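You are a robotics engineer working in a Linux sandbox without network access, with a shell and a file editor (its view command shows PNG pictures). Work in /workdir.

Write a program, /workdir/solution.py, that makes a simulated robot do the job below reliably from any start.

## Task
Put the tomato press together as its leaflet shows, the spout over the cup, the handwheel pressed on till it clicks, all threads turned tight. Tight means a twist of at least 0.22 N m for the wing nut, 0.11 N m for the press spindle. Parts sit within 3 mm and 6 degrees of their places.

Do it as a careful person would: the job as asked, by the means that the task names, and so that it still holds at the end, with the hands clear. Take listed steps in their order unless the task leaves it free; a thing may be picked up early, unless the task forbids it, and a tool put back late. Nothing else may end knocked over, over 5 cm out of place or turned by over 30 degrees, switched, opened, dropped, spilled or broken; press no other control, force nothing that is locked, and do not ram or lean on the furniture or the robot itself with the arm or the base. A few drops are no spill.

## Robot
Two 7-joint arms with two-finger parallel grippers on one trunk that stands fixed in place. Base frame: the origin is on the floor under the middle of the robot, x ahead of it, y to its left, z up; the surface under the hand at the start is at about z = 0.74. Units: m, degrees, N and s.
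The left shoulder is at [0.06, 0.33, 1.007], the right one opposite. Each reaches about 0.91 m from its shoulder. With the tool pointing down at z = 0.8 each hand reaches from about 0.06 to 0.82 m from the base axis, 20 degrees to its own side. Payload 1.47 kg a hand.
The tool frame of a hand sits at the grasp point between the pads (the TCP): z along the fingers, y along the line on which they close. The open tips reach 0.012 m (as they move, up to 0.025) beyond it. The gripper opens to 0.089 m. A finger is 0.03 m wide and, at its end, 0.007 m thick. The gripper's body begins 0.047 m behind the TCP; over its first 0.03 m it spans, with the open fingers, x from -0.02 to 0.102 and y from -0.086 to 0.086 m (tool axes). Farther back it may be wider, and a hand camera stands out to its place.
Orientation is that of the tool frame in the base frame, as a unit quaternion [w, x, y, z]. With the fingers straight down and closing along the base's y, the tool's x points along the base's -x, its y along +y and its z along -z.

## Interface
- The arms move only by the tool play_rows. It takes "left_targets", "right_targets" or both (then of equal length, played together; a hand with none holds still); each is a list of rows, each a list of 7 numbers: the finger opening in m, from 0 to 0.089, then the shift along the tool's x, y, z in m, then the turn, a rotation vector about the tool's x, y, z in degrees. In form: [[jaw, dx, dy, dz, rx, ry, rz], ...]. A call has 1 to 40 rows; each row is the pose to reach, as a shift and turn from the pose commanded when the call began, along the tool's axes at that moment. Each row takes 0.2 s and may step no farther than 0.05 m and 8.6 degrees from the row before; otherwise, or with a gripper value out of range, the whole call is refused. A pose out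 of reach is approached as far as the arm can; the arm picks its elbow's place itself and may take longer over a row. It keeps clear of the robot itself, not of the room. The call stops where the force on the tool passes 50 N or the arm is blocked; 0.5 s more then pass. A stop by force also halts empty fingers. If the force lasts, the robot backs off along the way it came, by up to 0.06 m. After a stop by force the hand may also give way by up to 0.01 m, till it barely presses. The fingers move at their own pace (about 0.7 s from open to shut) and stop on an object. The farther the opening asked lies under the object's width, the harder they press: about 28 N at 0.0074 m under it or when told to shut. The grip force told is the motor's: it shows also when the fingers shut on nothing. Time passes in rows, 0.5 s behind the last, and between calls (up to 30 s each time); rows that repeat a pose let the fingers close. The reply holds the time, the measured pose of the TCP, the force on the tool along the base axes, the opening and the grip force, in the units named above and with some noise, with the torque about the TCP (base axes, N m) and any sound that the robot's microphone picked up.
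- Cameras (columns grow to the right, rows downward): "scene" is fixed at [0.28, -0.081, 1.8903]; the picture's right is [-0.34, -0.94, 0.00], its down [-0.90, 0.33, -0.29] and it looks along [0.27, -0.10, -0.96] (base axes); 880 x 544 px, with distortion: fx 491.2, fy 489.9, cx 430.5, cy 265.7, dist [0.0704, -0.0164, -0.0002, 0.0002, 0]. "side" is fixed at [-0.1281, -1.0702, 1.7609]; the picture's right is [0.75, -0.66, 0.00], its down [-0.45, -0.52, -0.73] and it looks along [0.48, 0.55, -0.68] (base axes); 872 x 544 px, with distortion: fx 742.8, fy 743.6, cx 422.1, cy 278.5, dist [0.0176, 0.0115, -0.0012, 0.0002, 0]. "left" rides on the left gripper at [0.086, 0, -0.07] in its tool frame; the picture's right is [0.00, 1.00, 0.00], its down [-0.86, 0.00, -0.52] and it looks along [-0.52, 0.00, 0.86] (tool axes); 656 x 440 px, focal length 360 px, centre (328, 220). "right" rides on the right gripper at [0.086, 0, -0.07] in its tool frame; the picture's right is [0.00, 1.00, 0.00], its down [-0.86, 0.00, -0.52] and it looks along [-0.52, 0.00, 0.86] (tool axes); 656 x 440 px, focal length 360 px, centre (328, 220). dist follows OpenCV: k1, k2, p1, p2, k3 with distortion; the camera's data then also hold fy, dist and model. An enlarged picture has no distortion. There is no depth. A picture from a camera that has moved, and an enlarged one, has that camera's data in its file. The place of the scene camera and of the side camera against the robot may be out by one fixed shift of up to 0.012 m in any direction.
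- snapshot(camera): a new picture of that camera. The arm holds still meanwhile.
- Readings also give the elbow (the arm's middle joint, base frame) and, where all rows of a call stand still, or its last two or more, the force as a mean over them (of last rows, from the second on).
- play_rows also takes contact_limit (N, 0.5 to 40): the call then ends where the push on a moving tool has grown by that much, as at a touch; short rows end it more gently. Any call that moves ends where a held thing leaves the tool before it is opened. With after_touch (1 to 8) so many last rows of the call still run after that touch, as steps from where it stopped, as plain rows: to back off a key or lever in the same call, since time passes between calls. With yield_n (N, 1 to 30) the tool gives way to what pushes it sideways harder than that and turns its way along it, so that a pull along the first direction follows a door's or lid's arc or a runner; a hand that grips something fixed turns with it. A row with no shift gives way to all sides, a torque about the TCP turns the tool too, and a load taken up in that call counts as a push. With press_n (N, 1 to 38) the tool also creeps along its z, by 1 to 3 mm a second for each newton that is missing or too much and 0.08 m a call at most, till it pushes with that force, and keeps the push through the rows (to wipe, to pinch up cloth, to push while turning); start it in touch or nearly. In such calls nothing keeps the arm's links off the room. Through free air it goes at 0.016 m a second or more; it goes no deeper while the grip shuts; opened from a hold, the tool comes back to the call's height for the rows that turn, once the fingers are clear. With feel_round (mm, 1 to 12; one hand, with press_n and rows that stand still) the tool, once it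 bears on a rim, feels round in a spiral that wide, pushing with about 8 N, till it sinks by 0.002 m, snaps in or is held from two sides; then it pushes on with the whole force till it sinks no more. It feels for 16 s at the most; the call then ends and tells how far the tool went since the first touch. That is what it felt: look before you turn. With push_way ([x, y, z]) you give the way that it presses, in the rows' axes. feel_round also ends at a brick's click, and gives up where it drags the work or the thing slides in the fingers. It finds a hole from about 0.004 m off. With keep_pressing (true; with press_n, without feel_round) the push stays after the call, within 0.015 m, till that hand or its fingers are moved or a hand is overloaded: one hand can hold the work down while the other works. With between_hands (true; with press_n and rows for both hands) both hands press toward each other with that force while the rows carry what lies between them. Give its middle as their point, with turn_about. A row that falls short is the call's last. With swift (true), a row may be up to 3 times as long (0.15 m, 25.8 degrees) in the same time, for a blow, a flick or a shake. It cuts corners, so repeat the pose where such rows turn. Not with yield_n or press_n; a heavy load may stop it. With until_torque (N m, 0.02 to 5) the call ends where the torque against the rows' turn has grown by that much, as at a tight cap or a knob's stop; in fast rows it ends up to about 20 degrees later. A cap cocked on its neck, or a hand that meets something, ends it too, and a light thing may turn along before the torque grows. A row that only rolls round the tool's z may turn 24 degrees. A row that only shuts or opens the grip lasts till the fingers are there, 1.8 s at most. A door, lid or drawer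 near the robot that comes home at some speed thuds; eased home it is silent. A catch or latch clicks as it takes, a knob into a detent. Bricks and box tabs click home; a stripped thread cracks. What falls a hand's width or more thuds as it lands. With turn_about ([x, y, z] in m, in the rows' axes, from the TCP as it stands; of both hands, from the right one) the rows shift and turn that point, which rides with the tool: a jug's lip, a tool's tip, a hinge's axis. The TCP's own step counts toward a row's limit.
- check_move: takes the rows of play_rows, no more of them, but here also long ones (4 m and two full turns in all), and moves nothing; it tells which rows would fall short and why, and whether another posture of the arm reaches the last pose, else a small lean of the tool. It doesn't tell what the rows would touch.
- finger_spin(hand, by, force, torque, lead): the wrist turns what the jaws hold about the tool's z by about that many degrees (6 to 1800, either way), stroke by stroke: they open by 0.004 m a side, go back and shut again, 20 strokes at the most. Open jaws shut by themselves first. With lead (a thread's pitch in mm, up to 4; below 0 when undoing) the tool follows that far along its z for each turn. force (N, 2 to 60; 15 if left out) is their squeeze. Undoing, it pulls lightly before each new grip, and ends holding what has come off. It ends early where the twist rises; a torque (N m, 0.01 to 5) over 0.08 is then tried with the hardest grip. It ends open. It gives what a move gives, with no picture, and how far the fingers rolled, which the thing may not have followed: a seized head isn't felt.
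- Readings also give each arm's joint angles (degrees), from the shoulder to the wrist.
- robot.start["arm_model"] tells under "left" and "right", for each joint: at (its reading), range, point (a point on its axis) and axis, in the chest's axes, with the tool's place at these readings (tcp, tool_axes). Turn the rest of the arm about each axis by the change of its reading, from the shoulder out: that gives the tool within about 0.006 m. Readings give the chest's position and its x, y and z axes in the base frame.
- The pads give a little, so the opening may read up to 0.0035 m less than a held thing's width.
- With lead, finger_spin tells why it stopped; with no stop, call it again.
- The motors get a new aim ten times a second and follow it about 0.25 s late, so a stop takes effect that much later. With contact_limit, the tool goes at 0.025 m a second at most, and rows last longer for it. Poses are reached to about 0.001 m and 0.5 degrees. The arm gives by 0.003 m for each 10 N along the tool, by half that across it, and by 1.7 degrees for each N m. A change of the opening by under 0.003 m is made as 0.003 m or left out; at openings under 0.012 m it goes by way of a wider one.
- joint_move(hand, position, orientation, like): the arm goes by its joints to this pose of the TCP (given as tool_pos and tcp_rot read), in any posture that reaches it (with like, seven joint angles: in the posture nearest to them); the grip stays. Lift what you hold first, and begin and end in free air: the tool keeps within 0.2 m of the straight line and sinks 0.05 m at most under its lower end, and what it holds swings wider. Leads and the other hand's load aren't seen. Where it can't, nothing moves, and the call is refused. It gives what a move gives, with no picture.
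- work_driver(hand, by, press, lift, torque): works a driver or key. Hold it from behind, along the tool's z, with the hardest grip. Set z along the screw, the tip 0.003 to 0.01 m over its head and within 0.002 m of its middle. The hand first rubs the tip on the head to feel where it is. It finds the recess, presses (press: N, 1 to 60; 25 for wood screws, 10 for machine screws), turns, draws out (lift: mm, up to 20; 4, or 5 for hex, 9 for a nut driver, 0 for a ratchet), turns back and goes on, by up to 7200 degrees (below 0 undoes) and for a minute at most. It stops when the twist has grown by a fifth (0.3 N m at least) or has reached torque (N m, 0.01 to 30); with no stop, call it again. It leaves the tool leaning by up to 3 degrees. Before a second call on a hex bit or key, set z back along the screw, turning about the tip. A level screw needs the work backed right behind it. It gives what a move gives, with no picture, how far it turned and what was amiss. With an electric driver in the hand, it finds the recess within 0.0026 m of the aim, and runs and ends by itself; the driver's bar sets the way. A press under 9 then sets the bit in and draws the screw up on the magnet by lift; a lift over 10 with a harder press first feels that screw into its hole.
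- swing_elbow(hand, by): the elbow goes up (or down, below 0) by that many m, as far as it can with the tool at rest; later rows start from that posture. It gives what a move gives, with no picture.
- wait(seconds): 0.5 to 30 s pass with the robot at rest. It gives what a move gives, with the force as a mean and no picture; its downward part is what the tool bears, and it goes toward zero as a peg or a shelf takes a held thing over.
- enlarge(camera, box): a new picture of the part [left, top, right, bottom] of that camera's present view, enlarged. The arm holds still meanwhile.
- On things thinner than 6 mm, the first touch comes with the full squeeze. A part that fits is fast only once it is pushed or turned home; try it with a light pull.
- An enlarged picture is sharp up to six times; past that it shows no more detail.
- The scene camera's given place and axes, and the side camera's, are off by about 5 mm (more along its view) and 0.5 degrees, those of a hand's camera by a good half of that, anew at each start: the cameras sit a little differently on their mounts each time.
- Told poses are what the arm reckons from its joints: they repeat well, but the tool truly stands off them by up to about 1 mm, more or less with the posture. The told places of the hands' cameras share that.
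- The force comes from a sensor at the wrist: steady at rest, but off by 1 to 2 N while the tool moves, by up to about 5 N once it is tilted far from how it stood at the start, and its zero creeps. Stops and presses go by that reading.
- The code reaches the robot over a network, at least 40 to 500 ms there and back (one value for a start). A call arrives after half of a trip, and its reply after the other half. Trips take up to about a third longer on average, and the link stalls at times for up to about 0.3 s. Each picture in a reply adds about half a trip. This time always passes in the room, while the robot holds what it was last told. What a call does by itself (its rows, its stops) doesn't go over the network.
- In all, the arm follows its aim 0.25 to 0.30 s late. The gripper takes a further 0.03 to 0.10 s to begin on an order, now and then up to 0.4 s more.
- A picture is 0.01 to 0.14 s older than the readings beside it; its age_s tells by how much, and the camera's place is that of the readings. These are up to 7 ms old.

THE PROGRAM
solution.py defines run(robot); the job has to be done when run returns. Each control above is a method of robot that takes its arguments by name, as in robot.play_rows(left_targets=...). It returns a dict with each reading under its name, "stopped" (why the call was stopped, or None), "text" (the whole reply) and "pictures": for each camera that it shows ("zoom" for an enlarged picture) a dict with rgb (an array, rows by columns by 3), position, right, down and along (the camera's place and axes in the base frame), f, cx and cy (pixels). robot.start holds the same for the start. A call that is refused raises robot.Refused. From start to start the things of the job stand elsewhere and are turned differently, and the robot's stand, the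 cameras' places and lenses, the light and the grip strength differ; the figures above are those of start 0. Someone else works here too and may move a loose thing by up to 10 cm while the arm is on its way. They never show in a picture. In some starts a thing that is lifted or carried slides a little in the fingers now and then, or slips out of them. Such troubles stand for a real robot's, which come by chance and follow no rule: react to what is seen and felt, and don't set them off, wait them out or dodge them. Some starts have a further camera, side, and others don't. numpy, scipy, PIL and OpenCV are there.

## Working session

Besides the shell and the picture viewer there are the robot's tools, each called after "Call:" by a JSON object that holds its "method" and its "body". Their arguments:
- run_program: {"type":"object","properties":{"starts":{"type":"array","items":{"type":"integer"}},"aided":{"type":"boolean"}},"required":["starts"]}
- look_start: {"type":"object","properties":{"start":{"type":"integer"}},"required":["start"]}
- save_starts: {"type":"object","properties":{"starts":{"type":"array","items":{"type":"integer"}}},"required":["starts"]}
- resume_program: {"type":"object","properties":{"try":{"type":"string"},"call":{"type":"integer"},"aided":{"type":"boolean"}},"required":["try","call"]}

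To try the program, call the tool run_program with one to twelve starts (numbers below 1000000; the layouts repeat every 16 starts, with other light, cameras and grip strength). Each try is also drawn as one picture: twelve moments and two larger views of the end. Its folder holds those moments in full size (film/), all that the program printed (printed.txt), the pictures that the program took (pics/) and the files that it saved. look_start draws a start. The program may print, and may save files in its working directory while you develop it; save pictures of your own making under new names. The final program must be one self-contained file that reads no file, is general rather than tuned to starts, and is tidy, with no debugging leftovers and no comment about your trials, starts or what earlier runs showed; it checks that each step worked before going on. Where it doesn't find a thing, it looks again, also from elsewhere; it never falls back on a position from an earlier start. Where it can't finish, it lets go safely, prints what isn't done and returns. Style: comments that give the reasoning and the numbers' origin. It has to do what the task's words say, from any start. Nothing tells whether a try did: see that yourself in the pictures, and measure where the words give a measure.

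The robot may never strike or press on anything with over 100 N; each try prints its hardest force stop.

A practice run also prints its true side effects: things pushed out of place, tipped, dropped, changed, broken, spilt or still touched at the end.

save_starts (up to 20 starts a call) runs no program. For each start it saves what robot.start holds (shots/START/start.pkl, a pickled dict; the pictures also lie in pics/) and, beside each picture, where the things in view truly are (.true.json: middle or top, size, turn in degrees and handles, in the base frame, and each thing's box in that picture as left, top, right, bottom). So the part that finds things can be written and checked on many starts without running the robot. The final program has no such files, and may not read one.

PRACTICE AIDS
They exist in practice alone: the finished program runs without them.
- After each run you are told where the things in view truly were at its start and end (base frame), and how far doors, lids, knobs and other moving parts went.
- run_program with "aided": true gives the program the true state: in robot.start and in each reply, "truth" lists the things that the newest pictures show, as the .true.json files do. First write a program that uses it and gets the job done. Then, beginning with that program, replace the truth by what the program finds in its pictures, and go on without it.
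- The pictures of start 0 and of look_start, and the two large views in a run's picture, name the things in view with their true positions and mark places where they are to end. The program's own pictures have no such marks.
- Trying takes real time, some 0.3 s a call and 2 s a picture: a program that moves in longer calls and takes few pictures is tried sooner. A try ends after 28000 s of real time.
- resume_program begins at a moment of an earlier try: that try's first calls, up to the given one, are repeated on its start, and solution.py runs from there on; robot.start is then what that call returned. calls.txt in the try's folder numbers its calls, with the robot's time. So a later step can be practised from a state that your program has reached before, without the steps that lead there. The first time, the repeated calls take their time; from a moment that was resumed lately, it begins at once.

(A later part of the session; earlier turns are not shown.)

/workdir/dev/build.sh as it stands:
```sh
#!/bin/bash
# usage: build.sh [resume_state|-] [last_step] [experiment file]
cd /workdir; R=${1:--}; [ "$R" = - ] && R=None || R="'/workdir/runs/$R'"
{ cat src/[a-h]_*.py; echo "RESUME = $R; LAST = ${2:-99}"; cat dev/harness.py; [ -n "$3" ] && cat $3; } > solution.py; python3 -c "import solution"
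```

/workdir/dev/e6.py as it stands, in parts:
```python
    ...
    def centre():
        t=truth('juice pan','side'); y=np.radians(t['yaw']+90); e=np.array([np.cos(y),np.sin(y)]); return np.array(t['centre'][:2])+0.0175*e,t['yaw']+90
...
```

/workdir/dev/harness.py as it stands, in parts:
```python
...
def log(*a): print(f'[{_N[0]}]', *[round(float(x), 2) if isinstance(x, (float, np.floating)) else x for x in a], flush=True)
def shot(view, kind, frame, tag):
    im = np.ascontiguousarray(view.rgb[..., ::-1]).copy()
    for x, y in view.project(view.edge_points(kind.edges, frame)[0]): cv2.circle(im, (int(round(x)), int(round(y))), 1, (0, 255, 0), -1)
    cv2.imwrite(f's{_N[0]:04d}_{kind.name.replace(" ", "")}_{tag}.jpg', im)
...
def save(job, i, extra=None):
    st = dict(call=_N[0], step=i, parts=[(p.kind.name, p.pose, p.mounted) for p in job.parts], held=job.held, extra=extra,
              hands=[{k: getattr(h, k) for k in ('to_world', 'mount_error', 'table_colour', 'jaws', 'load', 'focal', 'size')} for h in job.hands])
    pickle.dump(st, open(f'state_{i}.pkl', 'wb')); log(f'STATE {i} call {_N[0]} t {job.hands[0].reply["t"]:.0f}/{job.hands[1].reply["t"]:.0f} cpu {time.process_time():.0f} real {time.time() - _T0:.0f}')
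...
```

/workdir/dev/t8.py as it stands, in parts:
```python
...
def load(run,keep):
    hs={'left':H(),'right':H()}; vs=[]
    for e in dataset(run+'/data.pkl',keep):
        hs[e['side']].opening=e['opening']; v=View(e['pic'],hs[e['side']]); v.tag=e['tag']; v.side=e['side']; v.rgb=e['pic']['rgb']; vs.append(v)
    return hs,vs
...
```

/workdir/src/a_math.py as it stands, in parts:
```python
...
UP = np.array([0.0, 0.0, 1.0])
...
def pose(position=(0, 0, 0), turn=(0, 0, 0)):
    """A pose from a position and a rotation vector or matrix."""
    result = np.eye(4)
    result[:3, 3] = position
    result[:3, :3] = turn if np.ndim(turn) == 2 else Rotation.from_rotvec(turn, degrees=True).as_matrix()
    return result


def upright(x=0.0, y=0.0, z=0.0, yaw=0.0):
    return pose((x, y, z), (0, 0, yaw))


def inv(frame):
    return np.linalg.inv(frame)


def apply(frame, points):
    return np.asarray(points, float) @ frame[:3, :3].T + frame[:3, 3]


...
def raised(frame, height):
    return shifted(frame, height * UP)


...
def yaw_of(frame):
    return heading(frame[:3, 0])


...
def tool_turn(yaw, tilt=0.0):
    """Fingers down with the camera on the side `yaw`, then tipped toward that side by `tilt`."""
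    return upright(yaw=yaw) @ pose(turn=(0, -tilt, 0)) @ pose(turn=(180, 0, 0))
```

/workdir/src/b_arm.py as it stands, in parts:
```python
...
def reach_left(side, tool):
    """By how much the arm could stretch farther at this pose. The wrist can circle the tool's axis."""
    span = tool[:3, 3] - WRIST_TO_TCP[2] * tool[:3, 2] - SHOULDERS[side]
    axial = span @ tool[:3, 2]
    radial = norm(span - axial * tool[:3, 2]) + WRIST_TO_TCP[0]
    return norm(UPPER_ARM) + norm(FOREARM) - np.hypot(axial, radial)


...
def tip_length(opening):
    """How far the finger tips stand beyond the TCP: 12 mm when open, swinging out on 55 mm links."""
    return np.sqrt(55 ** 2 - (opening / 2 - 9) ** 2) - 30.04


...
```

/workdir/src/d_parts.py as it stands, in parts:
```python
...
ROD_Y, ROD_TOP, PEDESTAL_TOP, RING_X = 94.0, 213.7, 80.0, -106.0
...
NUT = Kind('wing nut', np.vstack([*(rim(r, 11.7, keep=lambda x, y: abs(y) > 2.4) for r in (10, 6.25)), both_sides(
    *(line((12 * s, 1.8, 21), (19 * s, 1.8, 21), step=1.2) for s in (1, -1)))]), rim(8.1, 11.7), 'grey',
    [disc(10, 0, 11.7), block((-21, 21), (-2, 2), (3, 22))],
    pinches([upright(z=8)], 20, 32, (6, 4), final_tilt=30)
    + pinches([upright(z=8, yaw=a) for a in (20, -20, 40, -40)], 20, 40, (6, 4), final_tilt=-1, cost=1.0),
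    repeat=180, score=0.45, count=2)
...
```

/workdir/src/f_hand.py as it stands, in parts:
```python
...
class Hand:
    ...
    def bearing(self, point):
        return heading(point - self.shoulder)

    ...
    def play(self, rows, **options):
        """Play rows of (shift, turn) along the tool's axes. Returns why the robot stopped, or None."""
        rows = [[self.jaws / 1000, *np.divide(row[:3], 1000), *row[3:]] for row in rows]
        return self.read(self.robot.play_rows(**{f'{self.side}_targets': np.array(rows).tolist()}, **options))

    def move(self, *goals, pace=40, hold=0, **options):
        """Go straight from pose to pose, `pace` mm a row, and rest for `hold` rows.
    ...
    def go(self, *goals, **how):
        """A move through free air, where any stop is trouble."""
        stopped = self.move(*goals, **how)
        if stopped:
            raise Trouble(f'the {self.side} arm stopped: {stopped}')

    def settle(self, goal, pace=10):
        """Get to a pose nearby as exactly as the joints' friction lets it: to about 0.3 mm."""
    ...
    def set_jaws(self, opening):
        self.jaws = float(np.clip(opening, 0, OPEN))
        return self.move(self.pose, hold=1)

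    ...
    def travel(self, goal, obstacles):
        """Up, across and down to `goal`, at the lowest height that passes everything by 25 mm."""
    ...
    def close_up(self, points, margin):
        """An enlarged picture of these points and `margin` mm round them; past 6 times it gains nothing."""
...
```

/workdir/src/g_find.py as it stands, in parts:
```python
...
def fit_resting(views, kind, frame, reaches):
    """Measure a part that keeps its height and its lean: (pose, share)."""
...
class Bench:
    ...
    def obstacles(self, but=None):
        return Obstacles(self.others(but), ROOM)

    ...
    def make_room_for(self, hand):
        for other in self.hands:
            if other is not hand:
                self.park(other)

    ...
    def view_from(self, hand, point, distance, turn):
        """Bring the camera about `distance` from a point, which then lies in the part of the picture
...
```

```bash
cd /workdir; cat src/c_vision.py src/g_find.py
```

```text
# ---------------------------------------------------------------------------------------------
# Vision. Bare metal mirrors the table, so colour blobs do not outline the parts; their rims do.
# A part is a list of edge samples. It is found by correlating these with the edge directions in
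# pictures rectified to each rim's height, and measured by pulling the samples onto the edges.
# ---------------------------------------------------------------------------------------------
CAMERA_MOUNT = pose((86.4, 0, -69.8), (0, -31.13, 0)) @ upright(yaw=90)


def sample(image, pixels):
    flat = pixels.reshape(-1, 2).astype(np.float32)
    rows = np.pad(flat, ((0, -len(flat) % 1024), (0, 0))).reshape(-1, 1024, 2)  # remap limits the map's sides
    values = cv2.remap(image, rows, None, cv2.INTER_LINEAR).reshape(-1, image.shape[2])
    return values[:len(flat)].reshape(pixels.shape[:-1] + (-1,))


def edges_seen_from(eye, edges, frame):
    """Points and tangents of the samples that face the eye; those of round sides move out to the outline."""
    points = apply(frame, edges[:, :3])
    tangents, *faces = (edges[:, k:k + 3] @ frame[:3, :3].T for k in (3, 6, 9))
    toward = unit(eye - points)
    facing = np.maximum(*((face * toward).sum(1) for face in faces)) >= 0
    return (points + edges[:, 12:] * unit(np.cross(tangents, toward)))[facing], tangents[facing]


class View:
    """One picture of a hand's camera."""

    def __init__(self, picture, hand):
        self.hand, self.opening = hand, hand.opening
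        axes = Rotation.from_matrix(np.array([picture['right'], picture['down'], picture['along']]).T)
        # The picture's axes are told more finely than the tool's, but its place is told in a frame up to
        # 1 mm off that of the tool readings, so it is taken from those. The arm is at rest.
        tool = pose(hand.told[:3, 3], axes.as_matrix() @ CAMERA_MOUNT[:3, :3].T)
        self.told = tool @ CAMERA_MOUNT
        self.off = from_metres(picture['position']) - self.told[:3, 3]  #DBG
        self.focal = picture['f']
        self.rgb = picture['rgb']  #DBG
        self.centre = np.array([picture['cx'], picture['cy']]) - 0.5
        self.size = np.array(picture['rgb'].shape[1::-1])
        # Logarithms make contrast independent of the light. Channels: brightness, red over green and
        # blue over green; the last two count double, as grey steel and wood differ mostly in hue.
        logs = np.log(cv2.GaussianBlur(picture['rgb'].astype(np.float32), (0, 0), 0.7) + 12)
        self.colour = logs @ np.array([[0.3, 0.5, 0.2], [2, -2, 0], [0, -2, 2]], np.float32).T

    @property
    def camera(self):
        return self.hand.to_world @ self.told @ self.hand.mount_error

    def project(self, points):
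        local = apply(inv(self.camera), points)
        return local[..., :2] / np.maximum(local[..., 2:], 1) * self.focal + self.centre

    def shows(self, points, margin=3):
        """Which points lie inside the picture and are not behind a finger."""
        pixels = self.project(points)
        inside = ((pixels > margin) & (pixels < self.size - 1 - margin)).all(-1)
        to_tool = CAMERA_MOUNT @ inv(self.hand.to_world @ self.told)
        eye, ends = apply(to_tool, self.camera[:3, 3]), apply(to_tool, points)
        tip = tip_length(self.opening)
        # The camera looks between the fingers. A ray is cut if it meets a finger or a knuckle in one of
        # these planes beside the gap: (distance from the pad, start of the finger behind its tip).
        for beside, behind in ((0, -2), (4, -2), (8, -2), (14, 18), (24, 40), (34, 50), (45, 62)):
            share = (self.opening / 2 + beside) / np.maximum(abs(ends[..., 1] - eye[1]), 1e-6)
            hit = eye + share[..., None] * (ends - eye)
            inside &= ~((share < 0.99) & (abs(hit[..., 0]) < 18) & (hit[..., 2] < tip - behind))
        return inside

    def edge_points(self, edges, frame):
        """Points and tangents of the samples that this picture would show of a part at `frame`."""
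        points, tangents = edges_seen_from(self.camera[:3, 3], edges, frame)
        shown = self.shows(points)
        return points[shown], tangents[shown]

    def nearest_edges(self, points, tangents, reach):
        """For each sample the pixel of the best edge within `reach` mm, its normal and a weight of 0 to 1."""
        pixels = self.project(points)
        along = unit(self.project(points + 0.1 * tangents) - pixels)
        normals = along[:, ::-1] * (1, -1)
        scale = self.focal / np.maximum(norm(points - self.camera[:3, 3]), 30)
        span = max(reach * np.median(scale), 1.5)
        offsets = np.arange(-np.ceil(2 * span) - 2, np.ceil(2 * span) + 3) / 2
        line = pixels[:, None] + offsets[:, None] * normals[:, None]
        before, after = (sample(self.colour, line + side * along[:, None]) for side in (-1.2, 1.2))
        profile = (before + after + sample(self.colour, line)) / 3
        strength = norm(profile[:, 2:] - profile[:, :-2])
        offsets = offsets[1:-1]
        left, middle, right = strength[:, :-2], strength[:, 1:-1], strength[:, 2:]
        clear = np.maximum(middle - norm(after - before)[:, 2:-2] / 2.4, 0)  # crossing edges do not count
        weights = clear ** 2 / (clear ** 2 + 0.03 ** 2)                      # 0.03 per pixel: well over the grain
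        merit = (middle >= np.maximum(left, right)) * weights * clear ** 0.3 * np.exp(-(offsets[1:-1] / span) ** 2)
        best = np.arange(len(points)), merit.argmax(1)
        vertex = 0.25 * (left - right)[best] / np.minimum((left + right - 2 * middle)[best], -1e-9)
        found = pixels + (offsets[1:-1][best[1]] + np.clip(vertex, -0.25, 0.25))[:, None] * normals
        return found, normals / scale[:, None], weights[best] * (merit[best] > 0)


def fit(views, edges, frame_for, spread, reaches=(2.0, 1.2, 0.7, 0.5, 0.4)):
    """Pull a model onto the pictures' edges.

    `frame_for(x)` gives the part's pose for the unknowns x, which start at zero and are expected
    within `spread`. Returns the pose and the share of the visible samples that lie on an edge."""
    x, spread, share = np.zeros(len(spread)), np.asarray(spread, float), 0.0
    for reach in reaches:
        matches, frame = [], frame_for(x)
        for view in views:
            points, tangents = view.edge_points(edges, frame)
            if len(points):
                matches.append((view, apply(inv(frame), points), *view.nearest_edges(points, tangents, reach)))
        if sum(len(match[1]) for match in matches) < 15:
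            return frame, 0.0

        def misses(unknowns):
            moved = frame_for(unknowns)
            return np.concatenate([((view.project(apply(moved, local)) - found) * normals).sum(1)
                                   for view, local, found, normals, _ in matches])

        weights, miss = np.concatenate([match[4] for match in matches]), misses(x)
        slopes = np.stack([(misses(x + 0.01 * step) - miss) / 0.01 for step in np.eye(len(x))], 1)
        change = np.zeros(len(x))
        for _ in range(4):
            # Neighbouring samples share their errors, so each counts as a measurement good to 1 mm only.
            trust = weights / (1 + ((miss + slopes @ change) / (0.4 * reach)) ** 2) ** 2
            change = np.linalg.solve(slopes.T * trust @ slopes + np.diag(spread ** -2),
                                     -slopes.T * trust @ miss - x / spread ** 2)
        x = x + change
        share = np.mean(weights * (abs(miss + slopes @ change) < max(0.5, reach)))
    return frame_for(x), share


class Sweep:
    """Edge directions over a window of the table, pooled from several views, for any height.

    An edge is sharp only at its true height, where all the views agree on it. Directions are kept
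    as complex numbers of twice their angle, so grain and wood streaks cancel round a closed rim."""

    def __init__(self, views, middle, half, cell):
        self.cell, self.planes, self.sources = cell, {}, []
        self.corner = np.asarray(middle[:2]) - half
        self.shape = tuple((2 * np.broadcast_to(half, 2) / cell).astype(int))
        for view in views:
            shrink = min(1.0, 1.3 * view.camera[2, 3] / view.focal / cell)
            image = cv2.resize(view.colour, None, fx=shrink, fy=shrink, interpolation=cv2.INTER_AREA)
            lens = np.array([[view.focal, 0, view.centre[0] + 0.5], [0, view.focal, view.centre[1] + 0.5], [0, 0, 1]])
            lens = np.array([[shrink, 0, -0.5], [0, shrink, -0.5], [0, 0, 1]]) @ lens
            pixels = np.stack(np.meshgrid(*map(np.arange, image.shape[1::-1]), [1]), -1)[:, :, 0]
            rays = pixels[::2, ::2] @ np.linalg.inv(lens).T
            # Steep views count most: in flat ones the parts hide their own rims and each other.
            steep = (unit(rays) @ view.camera[2, :3]) ** 4
            weight = view.shows(apply(view.camera, 300 * rays)) * (steep + 0.02)
            weight = cv2.resize(weight, image.shape[1::-1], interpolation=cv2.INTER_NEAREST)
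            self.sources.append((np.dstack([image, weight.astype(np.float32)]), lens @ inv(view.camera)[:3]))

    def plane(self, z):
        if z not in self.planes:
            total, count = np.zeros(self.shape, np.complex64), np.zeros(self.shape, np.float32)
            to_table = np.array([[0, self.cell, self.corner[0]], [self.cell, 0, self.corner[1]], [0, 0, z], [0, 0, 1]])
            for image, projection in self.sources:
                flat = cv2.warpPerspective(image, projection @ to_table, self.shape[::-1], flags=cv2.WARP_INVERSE_MAP + 1)
                shown = cv2.erode(flat[..., 3], np.ones((5, 5)))
                left, top, width, height = cv2.boundingRect((shown > 0).astype(np.uint8))
                if width:
                    box = np.s_[top:top + height, left:left + width]
                    dx, dy = (cv2.Sobel(flat[box], -1, *order, scale=1 / 8)[..., :3] for order in ((0, 1), (1, 0)))
                    doubled = ((dx + 1j * dy) ** 2).sum(-1)
                    total[box] += shown[box] * doubled / (abs(doubled) + 0.04 ** 2)
                    count[box] += shown[box]
            self.planes[z] = total / (count + 0.02)
        return self.planes[z]

    def scores(self, edges, frame):
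        """For each cell, how well the part fits when shifted from `frame` to there: -1 to 1."""
        points, tangents = edges_seen_from(1e4 * UP, edges, frame)
        weights = -(tangents[:, 0] - 1j * tangents[:, 1]) ** 2
        heights = np.round(points[:, 2] / 3) * 3
        total = np.zeros(self.shape, np.complex64)
        rows, columns = self.shape
        for (i, j), z, weight in zip(np.round(points[:, :2] / self.cell).astype(int), heights, weights):
            if abs(i) < rows and abs(j) < columns:
                source = self.plane(z)[max(i, 0):rows + min(i, 0), max(j, 0):columns + min(j, 0)]
                total[max(-i, 0):rows + min(-i, 0), max(-j, 0):columns + min(-j, 0)] += np.complex64(weight) * source
        return total.real / abs(weights).sum()

    def peaks(self, edges, frames, count, apart):
        """The best (score, pose) pairs over all the window and all of `frames`, at least `apart` mm apart."""
        maps = np.array([self.scores(edges, frame) for frame in frames])
        best, found = maps.max(0), []
        for _ in range(count):
            i, j = np.unravel_index(best.argmax(), best.shape)
            place = (*(self.corner + self.cell * np.array([i, j])), 0)
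            found.append((best[i, j], shifted(frames[maps[:, i, j].argmax()], place)))
            cv2.circle(best, (int(j), int(i)), int(apart / self.cell), -1, -1)
        return found


# ---------------------------------------------------------------------------------------------
# What is where on the bench.
# ---------------------------------------------------------------------------------------------
def paint_of(views, kind, frame):
    """'red', 'yellow', 'grey' or 'wood', from the hue of the part's faces against that of the table.

    Measured so, red paint lies over 0.8 in the red channel, the yellow pad under -1.2 in the blue
    one, and steel, white and black have about 0.85 more blue than red; the limits lie halfway."""
    points = apply(frame, kind.face[:, :3])
    hues = np.vstack([sample(view.colour, view.project(points))[view.shows(points)] - view.hand.table_colour
                      for view in views])
    if not len(hues):
        return None
    _, red, blue = np.median(hues, 0)
    return 'red' if red > 0.55 and blue > -0.8 else 'yellow' if blue < -0.7 else 'grey' if blue - red > 0.3 else 'wood'


def fit_resting(views, kind, frame, reaches):
    """Measure a part that keeps its height and its lean: (pose, share)."""
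    middle = apply(frame, kind.middle)
    about_middle = shifted(frame, -middle)
    turns = kind.repeat or lean_of(frame) > 5
    return fit(views, kind.edges, lambda x: upright(*(middle + (x[0], x[1], 0)), x[2] if turns else 0) @ about_middle,
               (5, 5, 8), reaches)


class Bench:
    """The things seen so far, and the ways to find them with the hands' cameras."""

    def __init__(self, robot):
        self.hands = [Hand(robot, side) for side in ('left', 'right')]
        self.parts = []

    def others(self, part):
        return [other for other in self.parts if other is not part]

    def obstacles(self, but=None):
        return Obstacles(self.others(but), ROOM)

    def park(self, hand):
        if norm((hand.pose - hand.home)[:3, 3]) > 20:
            hand.travel(hand.home, self.obstacles())

    def make_room_for(self, hand):
        for other in self.hands:
            if other is not hand:
                self.park(other)

    def find_base(self):
        """Find the base in a wide picture; its frame becomes the world frame."""
        # The wrists may start at the end of their range. They unwind high enough to clear the rods
        # and the leaflet even if the joints' way sinks by the 50 mm that it may.
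        for hand in self.hands:
            hand.go(raised(hand.pose, max(0, 350 - hand.pose[2, 3])))
        for hand in self.hands:
            hand.swing_to(hand.home)
        unknown = Obstacles([], [block((280, 2000), (-2000, 2000), (0, 290))])
        for (x, y), hand in itertools.product(((600, 100), (480, 250)), self.hands):
            hand.travel(hand.within_reach(aimed_at((x, y * hand.sign, 500), 0, tool_turn(0, 35))), unknown)
            view = hand.picture()
            hand.table_colour = np.median(view.colour[::4, ::4], (0, 1))
            sweep = Sweep([view], (x, 0), np.array([350, 500]), 3)
            for score, frame in sweep.peaks(BASE.edges[::2], turned_rests(BASE, np.eye(4))[::2], 3, 60):
                frame, share = fit_resting([view], BASE, frame, (6, 4, 3, 2))
                log('base?', score, share, frame[:3, 3], yaw_of(frame), paint_of([view], BASE, frame))  #DBG
                if score > BASE.score and paint_of([view], BASE, frame) == BASE.paint:
                    for each in self.hands:
                        each.to_world = inv(frame)
                    self.parts = [Part(BASE, np.eye(4), mounted=True)]
                    return
            hand.travel(hand.home, unknown)
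        raise Trouble('the base of the press is nowhere to be seen')

    def calibrate(self, hand):
        """Measure the base from six sides. That tells where it is in this arm's readings, and how the
        camera really sits on the gripper; the fits of rod and hole leave about 1 mm for all errors."""
        self.make_room_for(hand)
        target, views = np.array([-20, 0, 100.0]), []
        bearing = hand.bearing(target)
        for yaw, tilt, side in ((0, 0, 0), (-80, 25, 0), (-40, 40, 30), (0, 50, 0), (40, 40, -30), (80, 25, 0)):
            turn = upright(yaw=side) @ pose(turn=(0, -tilt, 0)) @ tool_turn(yaw - side)
            for more_tilt in range(0, 61, 5):
                tool = aimed_at(target, 340, upright(yaw=bearing) @ pose(turn=(0, -more_tilt, 0)) @ turn)
                if hand.reach_left(tool) > 10:
                    break
            hand.travel(hand.within_reach(raised(tool, max(0, 260 - tool[2, 3]))), self.obstacles())
            hand.go(hand.pose, hold=1)
            views.append(hand.close_up(BASE.edges[:, :3], 5))

        def base_for(x):
            hand.mount_error = pose(x[4:7], x[7:])
            return upright(*x[:4])

        frame, share = fit(views, BASE.edges, base_for, (5, 5, 2, 1, 3, 3, 3, 0.3, 0.3, 0.3),
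                           (7, 7, 5, 4, 3, 2, 1.2, 0.7, 0.5, 0.4))
        log('calibrated', hand.side, share, frame[:3, 3], yaw_of(frame), hand.mount_error[:3, 3], turn_vector(hand.mount_error))  #DBG
        log([v.off for v in views])  #DBG
        hand.to_world = inv(frame) @ hand.to_world
        return share > 0.3

    def overview(self, hand, shift):
        """Pictures straight down from 450 mm over this hand's half of the work area."""
        self.make_room_for(hand)
        views = []
        for x, y in ((-190, 120), (110, 120), (110, 380), (-190, 380)):
            tool = aimed_at((x + shift[0], y * hand.sign + shift[1], 450), 0, tool_turn(0, 31))
            hand.travel(hand.within_reach(tool), self.obstacles())
            hand.go(hand.pose, hold=1)
            views += hand.quarters()
        hand.table_colour = np.median([view.colour[::8, ::8] for view in views], (0, 1, 2))
        return views

    def sighting(self, sweep, views, kind, frames, others):
        """The best place in a sweep for a part of this kind that none of `others` takes up, or None."""
        taken = Obstacles(others)
        for score, frame in sweep.peaks(kind.edges[::2], frames, 6, max(12, kind.radius / 3)):
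            if score < kind.score:
                break
            middle = apply(frame, kind.middle)
            foot = max(2, apply(frame, outline_balls(kind)[:, :3])[:, 2].min() + 2)
            near = [view for view in views if view.shows(apply(frame, kind.face[:, :3])).any()]
            log(f'    {kind.name} score {score:.2f} at {middle.round()} free {taken.clearance(np.array([[*middle[:2], foot, 0]])):.0f}', near and paint_of(near, kind, frame))  #DBG
            if near and taken.clearance(np.array([[*middle[:2], foot, 0]])) > 0 and paint_of(near, kind, frame) == kind.paint:
                return fit_resting(near, kind, frame, (2.5, 1.5, 1))[0]
        return None

    def survey(self, shift=(0, 0), calibrate=False):
        """Find all that is not mounted yet, afresh."""
        views = []
        for hand in self.hands:
            if calibrate and not (self.calibrate(hand) or self.calibrate(hand)):
                raise Trouble(f'the {hand.side} camera does not make out the base')
            views += self.overview(hand, shift)
        self.parts = [part for part in self.parts if part.mounted]
        fine, coarse = (Sweep(views, (0, 0), WORK_AREA + 20, cell) for cell in (1.25, 2.5))
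        for kind in (LEAFLET, RACK, *LOOSE_KINDS):
            for rest in kind.rests:
                while sum(part.kind is kind for part in self.parts) < kind.count:
                    sweep = coarse if kind.radius > 80 else fine
                    frame = self.sighting(sweep, views, kind, turned_rests(kind, rest), self.parts)
                    if frame is None:
                        break
                    self.parts.append(Part(kind, frame, mounted=kind is LEAFLET))
        log('survey', [(p.kind.name, p.middle[:2].round().tolist(), round(yaw_of(p.pose))) for p in self.parts])  #DBG

    def view_from(self, hand, point, distance, turn):
        """Bring the camera about `distance` from a point, which then lies in the part of the picture
        that the fingers leave free."""
        obstacles, tool = self.obstacles(), aimed_at(point, distance, turn, 8)
        hand.jaws = OPEN
        balls = gripper_balls(OPEN, tip_length(OPEN))
        for rise in range(0, 300, 15):
            goal = hand.within_reach(raised(tool, rise))
            joints = hand.posture(goal)
            if joints is not None and obstacles.clearance(np.vstack([placed_balls(goal, balls), hand.arm_balls(joints)])) > 25:
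                break
        hand.travel(goal, obstacles)
        hand.go(hand.pose, hold=1)

    def look_again(self, hand, part, turn):
        """Measure a loose part from close by. If it is not where it was, search as far round as someone
        may have moved it, 100 mm. Returns the share of its edges that the picture bears out."""
        kind = part.kind
        for around in (20, 130, 20):
            self.view_from(hand, part.middle, max(175, 2.2 * (kind.radius + around)), turn if around < 100
                           else tool_turn(hand.bearing(part.middle), 20))
            if around < 100:
                views = [hand.close_up(apply(part.pose, kind.edges[:, :3]), around)]
                level = shifted(part.pose, -part.pose[:3, 3] * (1, 1, 0))
                frames = [upright(yaw=yaw) @ level for yaw in ((-6, -3, 0, 3, 6) if kind.repeat else (0,))]
            else:
                views, frames = hand.quarters(), [frame for rest in kind.rests for frame in turned_rests(kind, rest)]
            half = around + kind.radius + norm((part.middle - part.pose[:3, 3])[:2]) + 5
            sweep = Sweep(views, part.pose[:3, 3], half, 2.0 if kind.radius > 80 else 1.0)
            frame = self.sighting(sweep, views, kind, frames, self.others(part))
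            if frame is not None:
                log(f'  seen {kind.name} moved by {(apply(frame, kind.middle) - part.middle).round(1)}')  #DBG
                part.pose = frame
                if around < 100:
                    part.pose, share = fit_resting(views, kind, frame, (1, 0.6, 0.4))
                    log(f'  share {share:.2f} camera off {views[0].off.round(2)}')  #DBG
                    shot(views[0], kind, part.pose, 'look')  #DBG
                    return share
            elif around > 100:
                break
        raise Trouble(f'the {kind.name} is not where it was')
```

```bash
cd /workdir; tail -12 runs/015_start7/log.txt | cut -c1-220; cat dev/x1.py | head -30; cat dev/ed.py; cat dev/lg.sh
cat > dev/x2.py <<'EOF'
def spun(frame, centre, angle):
    return upright(*centre[:2], yaw=angle) @ inv(upright(*centre[:2])) @ frame
def rep(h, tag, extra=''):
    log(tag, 'pos', h.pose[:3, 3].round(2), 'yaw', round(yaw_of(h.pose), 1), 'F', h.force.round(1), 'T', h.torque.round(3), 'w', round(h.opening, 1), 'q7', h.joints[6], extra, '|', h.reply['text'][-160:].replace('\n', ' ') if extra else '')
def experiment(job, robot, st):
    h = job.hands[1]; nut = h.pose @ job.held; c = nut[:3, 3]
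    log('nut', c, yaw_of(nut), 'slack', h.reach_left(h.pose)); log(robot.start['text'])
    rep(h, 'start')
    for k in range(6):
        way = (inv(h.pose)[:3, :3] @ -UP).tolist()
        s = h.move(*(spun(h.pose, c, -a) for a in (5, 10, 15)), hold=2, press_n=4, push_way=way)
        rep(h, f'turn {k} nut {(h.pose @ job.held)[:3, 3].round(2)} slack {h.reach_left(h.pose):.0f}', s or ('x' if k == 0 else ''))
    nut = h.pose @ job.held
    h.load = h.load[:0]
    h.set_jaws(32); h.go(raised(h.pose, 35), pace=8)
    job.view_from(h, nut[:3, 3], 150, tool_turn(h.bearing(c), 40))
    v = h.close_up(apply(nut, NUT.edges[:, :3]), 15); shot(v, NUT, nut, 'a')
    job.held = nut
    save(job, 'x')
EOF
dev/build.sh 015_start7/state_end.pkl 99 dev/x2.py
```

```text
[523]   rub 1.0 -> [-0.3  0.1  4.1] F [1.4 2.7 4.5] aim [-0.1  0.4] None
[524]   down -> [-0.4  0.   4. ] entry 4.7 F [-0.4  0.1  0.9] stopped in row 4 (right hand): the force on the tool changed by as muc
[525]   rub 1.6 -> [-0.4  0.   4. ] F [0.5 0.7 4.4] aim [-0.   0.5] None
[526]   down -> [-0.3 -0.   4. ] entry 4.7 F [-0.2  0.4  1. ] stopped in row 6 (right hand): the force on the tool changed by as muc
[527]   rub 1.6 -> [-0.3  0.   3.9] F [-5.3 -4.   4.2] aim [-1.  -0.5] None
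[528]   down -> [-0.4  0.1  4. ] entry 4.7 F [-0.8  0.   0.8] stopped in row 5 (right hand): the force on the tool changed by as muc
[529]   rub 2.4 -> [-0.4  0.   3.9] F [-0.2 -0.1  4. ] aim [-1.  -0.5] None
[530]   down -> [-0.3  0.   3.9] entry 4.7 F [0.2 0.4 0.9] stopped in row 3 (right hand): the force on the tool changed by as muc
[531]   rub 3.2 -> [-0.4 -0.   3.9] F [-0.3  0.1  0.3] aim [-1.  -0.5] stopped in row 8 (right hand): the force on the tool changed by as muc
[532]   down -> [-0.4  0.   3.9] entry 4.7 F [2.8 2.2 0.4] stopped in row 3 (right hand): the force on the tool changed by as muc
[532] EXC the wing nut stops 4 mm over its seat
[532] STATE end call 532 t 764/944 cpu 55 real 779
def experiment(job, robot, st):
    L, R = job.hands
    log(L.joints, L.posture(L.pose), L.pose[:3,3])
    T, e, w = forward('left', L.joints); log(apply(L.to_world, e), apply(L.to_world, w), (L.to_world@T)[:3,3])
    b = L.arm_balls(L.joints); log(norm(b[:, :3] - (0, 94, 213.7)) - b[:, 3])
    R.travel(aimed_at((-40, 94, 230), 380, tool_turn(75, 115)), Obstacles([], ROOM)); R.go(R.pose, hold=1); v = R.picture()
    import pickle; pickle.dump((L.joints, L.to_world, v.camera, v.rgb), open('arm.pkl', 'wb'))
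    R.travel(aimed_at((-40, 94, 230), 380, tool_turn(110, 115)), Obstacles([], ROOM)); R.go(R.pose, hold=1); v = R.picture()
    pickle.dump((L.joints, L.to_world, v.camera, v.rgb), open('arm2.pkl', 'wb'))
def sub(f,a,b):
    f='/workdir/src/'+f+'.py'; s=open(f).read(); assert s.count(a)==1,(f,s.count(a),a); open(f,'w').write(s.replace(a,b))
def cut(f,a,b,new):
    f='/workdir/src/'+f+'.py'; s=open(f).read(); i=s.index(a); j=s.index(b,i) if b else len(s); open(f,'w').write(s[:i]+new+s[j:])
#!/bin/bash
# lg.sh run_dir from_state [grep -v pattern]
awk -v s="STATE $2 " 'index($0,s){f=1} f' /workdir/runs/$1/log.txt | grep -Ev "${3:-zzzz}" | sed -e 's/stopped in row/SR/; s/ (\(left\|right\) hand): the force on the tool changed.*/ touch/' -e 's/  */ /g' | cut -c1-170
```

Call:
{"method": "resume_program", "body": {"try": "015_start7", "call": 532}}

```text
start 7: the program ran to its end; ended at 961 s after 11 calls; force stops 0; side effects: none; picture: runs/016_start7/film.png
truly, at the start (base frame, m): juice cup middle [0.51, 0.262, 0.77], turned -22.0 degrees; seed sieve middle [0.731, 0.445, 0.75], turned 144.0 degrees; juice pan middle [0.733, 0.267, 0.751], turned -86.0 degrees; drain tray middle [0.486, 0.47, 0.749], turned -180.0 degrees; press basket middle [0.568, -0.186, 0.776], turned -97.0 degrees; pressing plate middle [0.766, -0.182, 0.781], turned -98.0 degrees; thrust pad middle [0.724, -0.454, 0.749], turned -57.0 degrees; spacer tube middle [0.648, -0.306, 0.814], turned -83.0 degrees; washer middle [0.578, -0.314, 0.772], turned -83.0 degrees; spacer tube middle [0.704, -0.299, 0.814], turned -83.0 degrees; washer middle [0.584, -0.367, 0.772], turned -83.0 degrees; crossbeam middle [0.809, 0.02, 0.748], turned -90.0 degrees; wing nut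 middle [0.663, -0.181, 0.751], turned -52.0 degrees; wing nut middle [0.62, -0.458, 0.751], turned -92.0 degrees; press spindle middle [0.433, -0.308, 0.753], turned 179.0 degrees; handwheel middle [0.871, -0.336, 0.754], turned 166.0 degrees
truly, at the end (base frame, m): juice cup middle [0.565, 0.015, 0.782], turned -37.0 degrees; seed sieve middle [0.564, 0.014, 0.806], turned 40.0 degrees; juice pan middle [0.657, 0.014, 0.831], turned -90.0 degrees; drain tray middle [0.67, 0.014, 0.833], turned 135.0 degrees; press basket middle [0.67, 0.015, 0.864], turned -52.0 degrees; pressing plate middle [0.671, 0.015, 0.869], turned -83.0 degrees; thrust pad middle [0.67, 0.015, 0.913], turned -57.0 degrees; spacer tube middle [0.671, -0.078, 0.876], turned -68.0 degrees; washer middle [0.67, 0.109, 0.945], turned -52.0 degrees; spacer tube middle [0.671, 0.11, 0.876], turned -53.0 degrees; washer middle [0.671, -0.078, 0.945], turned -65.0 degrees; crossbeam middle [0.671, 0.015, 0.936], turned -90.0 degrees; wing nut middle [0.67, 0.109, 0.964], turned 172.0 degrees; wing nut middle [0.62, -0.458, 0.751], turned -92.0 degrees; press spindle middle [0.433, -0.308, 0.753], turned 179.0 degrees; handwheel middle [0.871, -0.336, 0.754], turned 166.0 degrees
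```

```bash
cd /workdir; cat runs/016_start7/log.txt | cut -c1-600; ls runs/016_start7
```

```text
[532] nut [ -0.39  93.93 213.08] 30.28 slack 22.94
[532] t: 944.0
left_tool_pos: [0.2504, 0.5598, 1.101]
left_tcp_rot: [0.001, 0.905, 0.424, -0.002]
left_ft_force: [-0.4, 0.1, 0.2]
left_ft_torque: [-0.04, -0.08, 0.01]
left_width: 0.0887
left_gripper_force: 0.1
left_joint angles: [-7.9, -40.5, -27.4, 124.7, -17.3, 92.6, 20.1]
left_elbow: [-0.097, 0.333, 1.26]
right_tool_pos: [0.6731, 0.1117, 0.9821]
right_tcp_rot: [-0.045, 0.95, 0.257, 0.17]
right_ft_force: [2.7, 2.8, 0.1]
right_ft_torque: [-0.1, -0.03, -0.05]
right_width: 0.0187
right_gripper_force: 27.9
right_joint angles: [12.0, 58.0, 58.4, 50.6, -54.5, 71.0, 24.2]
right_elbow: [0.308, -0.2319, 1.1391]
right joints allow a turn about the tool's z of: [160.0, -200.0]
chest position: [-0.0, 0.0001, 1.0071]
chest axes: [[1.0, 0.0, -0.0001], [0.0, 1.0, -0.0001], [0.0001, 0.0001, 1.0]]
stopped in row 3 (right hand): the force on the tool changed by as much as was asked; the commanded pose now lies on the row's line, as far along as the tool got
[532] start pos [  3.35  96.18 242.25] yaw 30.3 F [2.7 2.8 0.1] T [-0.1  -0.03 -0.05] w 18.7 q7 24.2  | 
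[533] turn 0 nut [ -0.34  93.81 212.69] slack 17 pos [  3.95  94.98 241.85] yaw 15.2 F [2.9 3.4 3.3] T [-0.01 -0.11 -0.04] w 18.7 q7 39.1 x | w a turn about the tool's z of: [140.0, -210.0] chest position: [-0.0001, 0.0001, 1.0071] chest axes: [[1.0, 0.0, 0.0], [0.0, 1.0, -0.0001], [0.0, 0.0001, 1.0]]
[534] turn 1 nut [ -0.4   93.92 212.78] slack 7 pos [  3.95  93.88 241.95] yaw -0.2 F [4.  4.  3.1] T [-0.09 -0.03 -0.04] w 18.7 q7 52.3  | 
[535] turn 2 nut [ -0.38  93.98 212.67] slack 1 pos [  3.85  93.38 241.85] yaw -7.6 F [5.7 5.  3.2] T [ 0.02 -0.08 -0.03] w 18.7 q7 54.8  | 
[536] turn 3 nut [ -0.38  94.04 212.67] slack 1 pos [  3.85  93.38 241.85] yaw -7.6 F [4.9 5.1 3.9] T [-0.04 -0.07 -0.04] w 18.7 q7 54.7  | 
[537] turn 4 nut [ -0.37  94.07 212.47] slack 1 pos [  3.85  93.38 241.65] yaw -8.2 F [7.5 5.9 3.7] T [-0.01 -0.11 -0.05] w 18.7 q7 55.0  | 
[538] turn 5 nut [ -0.29  94.06 212.46] slack 1 pos [  3.85  93.28 241.65] yaw -8.8 F [8.2 6.2 2.9] T [ 0.01 -0.13 -0.03] w 18.7 q7 55.5  | 
[541]   travel right [-53.  56. 247.] top 347 lack 0 miss [-0.5  0.2 -0.2] slack 164 elbow 500/526 armroom 209 q7 38
[543] STATE x call 543 t 944/961 cpu 1 real 743
calls.txt
film
film.png
log.txt
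pics
printed.txt
s0543_wingnut_a.jpg
solution.py
state_x.pkl
```

View /workdir/runs/016_start7/s0543_wingnut_a.jpg

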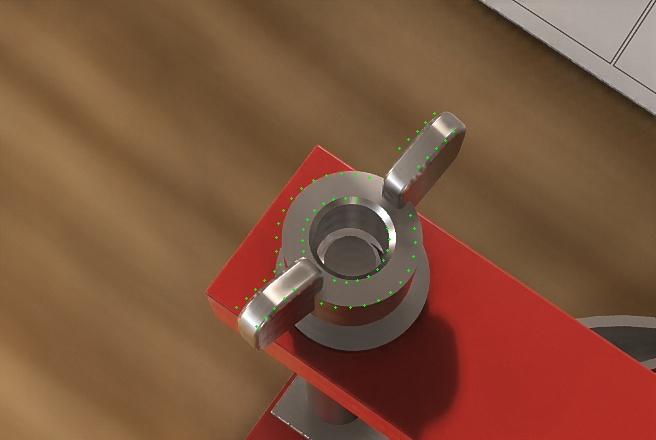

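```bash
cd /workdir; cat > dev/x3.py <<'EOF'
def spun(frame, centre, angle):
    return upright(*centre[:2], yaw=angle) @ inv(upright(*centre[:2])) @ frame
def rep(h, tag, extra=''):
    t = h.reply['text'].split('chest axes')[-1].split('\n', 1)[-1][:200] if len(h.reply['text'].split('chest axes')[-1].strip().split('\n')) > 1 else ''
    log(tag, 'pos', h.pose[:3, 3].round(2), 'yaw', round(yaw_of(h.pose), 1), 'F', h.force.round(1), 'T', h.torque.round(3), 'w', round(h.opening, 1), 'q7', h.joints[6], t.replace('\n', ' '))
def experiment(job, robot, st):
    nut = job.held; h = job.hands[0]
    job.make_room_for(h)
    nut = upright(0, ROD_Y, 212.7, yaw_of(nut))
    job.view_from(h, nut[:3, 3], 150, tool_turn(h.bearing(nut[:3, 3]), 20))
    v = h.close_up(apply(nut, NUT.edges[:, :3]), 15)
    nut, share = fit_resting([v], NUT, nut, (3, 2, 1.2, 0.7, 0.4)); shot(v, NUT, nut, 'a'); log('nut', nut[:3, 3], yaw_of(nut), share)
    b = h.bearing(nut[:3, 3]); y0 = b + (yaw_of(nut) - b) % 180
    z = 212.7
    def tool(z, yaw): return upright(0, ROD_Y, z + 2.5 + tip_length(20)) @ tool_turn(yaw)
    log('slack', h.reach_left(tool(z, y0)), 'bearing', b, 'y0', y0)
    h.jaws = 50
    h.travel(raised(tool(z, y0), 30), job.obstacles()); h.settle(tool(z, y0)); rep(h, 'open')
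    for k in range(12):
        h.set_jaws(12); rep(h, 'shut')
        z0 = h.pose[2, 3]
        s = h.move(*(tool(z, y0 - a) for a in (60, 120, 180)), hold=2, press_n=3, until_torque=0.08)
        rep(h, f'stroke {k}')
        z = h.pose[2, 3] - 2.5 - tip_length(20)
        if s: break
        h.set_jaws(50); h.go(*(tool(z, y0 - a) for a in (120, 60, 0)), hold=2); rep(h, 'back')
    save(job, 'x')
    for k in range(25):
        h.play([(0, 0, 0, 0, 0, 1.5), (0, 0, 0, 0, 0, 3)] + [(0, 0, 0, 0, 0, 3)] * 2); rep(h, f'creep {k}')
        if abs(h.torque[2]) > 1.2: break
EOF
dev/build.sh 016_start7/state_x.pkl 99 dev/x3.py
```

```text
(no output)
```

Call:
{"method": "resume_program", "body": {"try": "016_start7", "call": 543}}

```text
start 7: the program ran to its end; ended at 1213 s after 91 calls; force stops 0; side effects: tp nut1 is still touched; picture: runs/017_start7/film.png
truly, at the start (base frame, m): juice cup middle [0.51, 0.262, 0.77], turned -22.0 degrees; seed sieve middle [0.731, 0.445, 0.75], turned 144.0 degrees; juice pan middle [0.733, 0.267, 0.751], turned -86.0 degrees; drain tray middle [0.486, 0.47, 0.749], turned -180.0 degrees; press basket middle [0.568, -0.186, 0.776], turned -97.0 degrees; pressing plate middle [0.766, -0.182, 0.781], turned -98.0 degrees; thrust pad middle [0.724, -0.454, 0.749], turned -57.0 degrees; spacer tube middle [0.648, -0.306, 0.814], turned -83.0 degrees; washer middle [0.578, -0.314, 0.772], turned -83.0 degrees; spacer tube middle [0.704, -0.299, 0.814], turned -83.0 degrees; washer middle [0.584, -0.367, 0.772], turned -83.0 degrees; crossbeam middle [0.809, 0.02, 0.748], turned -90.0 degrees; wing nut middle [0.663, -0.181, 0.751], turned -52.0 degrees; wing nut middle [0.62, -0.458, 0.751], turned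 -92.0 degrees; press spindle middle [0.433, -0.308, 0.753], turned 179.0 degrees; handwheel middle [0.871, -0.336, 0.754], turned 166.0 degrees
truly, at the end (base frame, m): juice cup middle [0.565, 0.015, 0.782], turned -37.0 degrees; seed sieve middle [0.564, 0.014, 0.806], turned 40.0 degrees; juice pan middle [0.657, 0.014, 0.831], turned -90.0 degrees; drain tray middle [0.67, 0.014, 0.833], turned 135.0 degrees; press basket middle [0.67, 0.015, 0.864], turned -52.0 degrees; pressing plate middle [0.671, 0.015, 0.869], turned -83.0 degrees; thrust pad middle [0.67, 0.015, 0.913], turned -57.0 degrees; spacer tube middle [0.67, -0.078, 0.876], turned -68.0 degrees; washer middle [0.67, 0.109, 0.945], turned -52.0 degrees; spacer tube middle [0.671, 0.11, 0.876], turned -53.0 degrees; washer middle [0.67, -0.078, 0.945], turned -66.0 degrees; crossbeam middle [0.67, 0.015, 0.936], turned -90.0 degrees; wing nut middle [0.67, 0.109, 0.957], turned 168.0 degrees; wing nut middle [0.62, -0.458, 0.751], turned -92.0 degrees; press spindle middle [0.433, -0.308, 0.753], turned 179.0 degrees; handwheel middle [0.871, -0.336, 0.754], turned 166.0 degrees
```

```bash
cd /workdir; cat runs/017_start7/log.txt | cut -c1-260; ls runs/017_start7
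```

```text
[545]   travel right [-419. -576.  360.] top 360 lack 0 miss [ 0.4 -1.2  1. ] slack 243 elbow 462/537 armroom 553 q7 40
[547]   travel left [-46. 111. 267.] top 361 lack 0 miss [0.3 0.3 0.3] slack 159 elbow 547/547 armroom 233 q7 -1
[549] nut [ -0.42  93.63 212.7 ] -7.78 0.76
[549] slack 35.27 bearing -20.0 y0 -7.78
[550]   travel left [  0.  94. 270.] top 270 lack 0 miss [ 0.1  0.  -0.2] slack 24 elbow 460/460 armroom 225 q7 9
[553] open pos [ -0.06  94.3  239.92] yaw -7.4 F [-0.4  0.   0.1] T [-0.03 -0.06  0.  ] w 50.0 q7 9.5 
[554] shut pos [ -0.15  93.9  239.82] yaw -7.7 F [-0.3 -0.3  0.1] T [-0.01 -0.05  0.04] w 19.2 q7 9.3 
[556] stroke 0 pos [ -0.35  93.9  239.22] yaw 171.9 F [-3.9  1.2  2.4] T [-0.03 -0.08  0.05] w 18.7 q7 -161.6 
[559] back pos [  0.15  93.4  239.22] yaw -8.2 F [-0.3 -0.1  0. ] T [ 0.   -0.05  0.  ] w 50.5 q7 9.8 
[560] shut pos [  0.25  93.8  239.12] yaw -8.2 F [-0.3  0.1  0.1] T [ 0.   -0.05  0.  ] w 18.7 q7 9.8 
[562] stroke 1 pos [ -0.75  94.   238.32] yaw 172.0 F [-3.7  1.6  4. ] T [-0.06 -0.04  0.03] w 18.7 q7 -160.7 
[565] back pos [ -0.35  94.   239.12] yaw -8.0 F [-0.4  0.  -0.1] T [-0.02 -0.07  0.01] w 50.5 q7 10.7 
[566] shut pos [ -0.45  93.7  239.22] yaw -8.1 F [-0.4 -0.2 -0.1] T [-0.01 -0.07  0.  ] w 18.7 q7 10.7 
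[568] stroke 2 pos [ -0.25  94.1  238.32] yaw 172.6 F [ 0.1 -1.5  3. ] T [-0.01 -0.04  0.03] w 19.2 q7 -159.7 
[571] back pos [  0.44  94.4  237.92] yaw -8.1 F [-0.3  0.3  0. ] T [-0.06 -0.05  0.  ] w 50.5 q7 11.0 
[572] shut pos [  0.35  94.   238.02] yaw -8.1 F [ 0.1 -2.3  0. ] T [-0.07 -0.04  0.02] w 19.2 q7 10.9 
[574] stroke 3 pos [ -0.95  94.   237.12] yaw 171.8 F [-6.3 -0.5  2.9] T [-0.05 -0.02  0.04] w 19.2 q7 -159.9 
[577] back pos [  0.45  93.4  236.52] yaw -8.0 F [-0.2  0.3 -0.1] T [-0.07 -0.05 -0.01] w 50.5 q7 11.6 
[578] shut pos [  0.45  93.5  236.52] yaw -8.0 F [-0.3  0.4  0. ] T [-0.07 -0.05  0.  ] w 19.2 q7 11.6 
[580] stroke 4 pos [ -0.95  93.9  235.82] yaw 171.9 F [-5.2 -0.4  3.3] T [-0.03  0.03  0.03] w 19.2 q7 -159.4 
[583] back pos [  0.35  94.1  235.82] yaw -7.8 F [-0.2  0.1  0.2] T [-0.03 -0.04  0.  ] w 50.5 q7 12.1 
[584] shut pos [  0.25  93.6  235.72] yaw -7.8 F [-0.3  0.   0.1] T [-0.06 -0.05  0.  ] w 19.2 q7 12.1 
[586] stroke 5 pos [ -1.05  93.9  235.22] yaw 172.5 F [-5.2 -0.6  3. ] T [-0.04  0.11  0.04] w 19.2 q7 -158.7 
[589] back pos [  0.34  94.3  235.62] yaw -7.9 F [-0.4  0.3  0.2] T [-0.07 -0.05  0.  ] w 50.5 q7 12.1 
[590] shut pos [  0.35  93.9  235.72] yaw -8.0 F [-0.3  0.2  0. ] T [-0.08 -0.04  0.  ] w 19.2 q7 12.0 
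[592] stroke 6 pos [ -0.75  93.8  234.62] yaw 172.0 F [-6.   0.2  3.3] T [-0.02  0.01  0.03] w 19.2 q7 -158.9 
[595] back pos [  0.04  94.3  234.22] yaw -7.8 F [-0.4  0.2  0. ] T [-0.03 -0.07  0.  ] w 50.5 q7 12.3 
[596] shut pos [ -0.05  94.1  234.32] yaw -7.9 F [-0.3  0.1  0. ] T [-0.06 -0.05 -0.01] w 19.2 q7 12.3 
[598] stroke 7 pos [ -0.85  94.   233.62] yaw 172.1 F [-4.3  1.9  4. ] T [-0.01 -0.01  0.03] w 19.2 q7 -158.6 
[601] back pos [  0.24  94.4  233.62] yaw -7.9 F [-0.3  0.4  0. ] T [-0.07 -0.05  0.  ] w 50.5 q7 12.2 
[602] shut pos [  0.15  94.   233.72] yaw -7.9 F [-0.5 -0.4 -0.3] T [-0.04 -0.07 -0.01] w 19.2 q7 12.4 
[604] stroke 8 pos [ -0.65  93.8  232.82] yaw 172.6 F [-3.4 -0.1  3.5] T [-0.03 -0.01  0.03] w 19.2 q7 -158.1 
[607] back pos [  0.64  94.3  232.92] yaw -8.1 F [-0.3  0.2 -0.2] T [-0.05 -0.06  0.  ] w 50.5 q7 12.2 
[608] shut pos [  0.55  93.9  232.92] yaw -8.2 F [ 0.  -2.3 -0.1] T [-0.09 -0.06  0.01] w 19.2 q7 12.1 
[609] stroke 9 pos [ -1.25  93.4  232.02] yaw -149.8 F [ 0.  -1.5  0.1] T [-0.08  0.02 -0.11] w 19.2 q7 -122.2 stopped in row 20 (left hand): the torque grew by the amount asked; the commanded pose is now the measured one
[609] STATE x call 609 t 1175/969 cpu 1 real 429
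[610] creep 0 pos [ -1.25  93.5  232.02] yaw -152.2 F [-0.4  0.2 -0.1] T [-0.19 -0.05  0.09] w 19.2 q7 -124.5 
[611] creep 1 pos [ -1.35  93.5  232.02] yaw -155.2 F [-0.5 -0.6  0. ] T [-0.05 -0.03  0.15] w 19.2 q7 -127.3 
[612] creep 2 pos [ -1.35  93.6  232.02] yaw -158.1 F [-0.5  0.5 -0.1] T [-0.04 -0.07  0.19] w 19.2 q7 -130.1 
[613] creep 3 pos [ -1.35  93.6  232.02] yaw -161.3 F [-0.5  0.1  0.2] T [ 0.12 -0.06  0.14] w 19.2 q7 -133.1 
[614] creep 4 pos [ -1.35  93.6  232.02] yaw -164.1 F [-0.5  0.6  0. ] T [-0.07 -0.06  0.26] w 19.2 q7 -135.8 
[615] creep 5 pos [ -1.25  93.7  232.02] yaw -167.0 F [-0.4  0.2 -0.1] T [ 0.01 -0.08  0.27] w 19.2 q7 -138.4 
[616] creep 6 pos [ -1.15  93.8  232.02] yaw -170.2 F [-0.1 -0.1  0. ] T [ 0.09 -0.07  0.19] w 19.5 q7 -141.5 
[617] creep 7 pos [ -1.05  93.8  232.02] yaw -173.3 F [-0.2  0.4 -0.1] T [-0.18 -0.05  0.18] w 19.5 q7 -144.5 
[618] creep 8 pos [ -1.05  93.9  231.92] yaw -176.2 F [-0.5 -0.1 -0.3] T [ 0.07 -0.1   0.19] w 20.0 q7 -147.2 
[619] creep 9 pos [ -0.85  93.9  231.92] yaw -179.1 F [-0.3  0.1  0.2] T [ 0.03 -0.06  0.17] w 20.0 q7 -149.9 
[620] creep 10 pos [ -0.75  93.9  231.92] yaw 177.6 F [0. 0. 0.] T [-0.13 -0.01  0.11] w 20.0 q7 -153.1 
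[621] creep 11 pos [ -0.75  93.9  231.92] yaw 175.0 F [-0.3  0.3 -0.1] T [ 0.08 -0.08  0.05] w 20.0 q7 -155.6 
[622] creep 12 pos [ -0.65  94.   231.92] yaw 171.5 F [-0.3  0.8 -0.1] T [ 0.04 -0.07  0.04] w 20.0 q7 -158.9 
[623] creep 13 pos [ -0.65  94.   231.92] yaw 168.9 F [2.4 0.8 0. ] T [ 0.11 -0.07  0.15] w 19.5 q7 -161.3 
[624] creep 14 pos [ -0.55  94.   231.92] yaw 166.2 F [2.9 0.3 0. ] T [-0.19 -0.01  0.33] w 19.5 q7 -164.0 
[625] creep 15 pos [ -0.65  94.   231.92] yaw 163.1 F [ 3.  -0.4  0.1] T [-0.12 -0.04  0.35] w 19.5 q7 -166.8 
[626] creep 16 pos [ -0.65  94.   231.92] yaw 160.1 F [ 4.7 -0.8  0. ] T [ 0.1  -0.17  0.36] w 20.0 q7 -169.6 
[627] creep 17 pos [ -0.65  94.   231.92] yaw 157.5 F [-0.3  1.5  0.6] T [ 0.08 -0.39  0.44] w 20.0 q7 -172.2 
[628] creep 18 pos [ -0.65  94.   231.92] yaw 154.6 F [-1.8  1.6  1.4] T [-0.09 -0.18  0.45] w 20.0 q7 -174.9 
[629] creep 19 pos [ -0.65  94.   231.92] yaw 151.8 F [0.5 2.7 0.6] T [-0.08 -0.34  0.51] w 20.5 q7 -173.9 
[630] creep 20 pos [ -0.65  94.1  231.92] yaw 148.9 F [-1.9  3.8  1.9] T [ 0.02 -0.02  0.65] w 20.5 q7 -174.4 
[631] creep 21 pos [ -0.65  94.1  232.02] yaw 146.2 F [ 1.7  2.2 -0.1] T [-0.02  0.37  0.87] w 20.5 q7 -173.7 
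[632] creep 22 pos [ -0.65  94.1  232.02] yaw 143.2 F [-1.1  4.1  1.4] T [-0.04  0.37  0.85] w 20.5 q7 -173.6 
[633] creep 23 pos [ -0.56  94.2  232.02] yaw 140.3 F [-2.4  4.5  1. ] T [-0.04 -0.33  0.88] w 20.8 q7 -173.7 
[634] creep 24 pos [ -0.66  94.3  232.02] yaw 138.5 F [3.  1.2 0. ] T [-0.08 -0.11  0.96] w 20.8 q7 -173.8 
calls.txt
film
film.png
log.txt
pics
printed.txt
s0549_wingnut_a.jpg
solution.py
state_x.pkl
```

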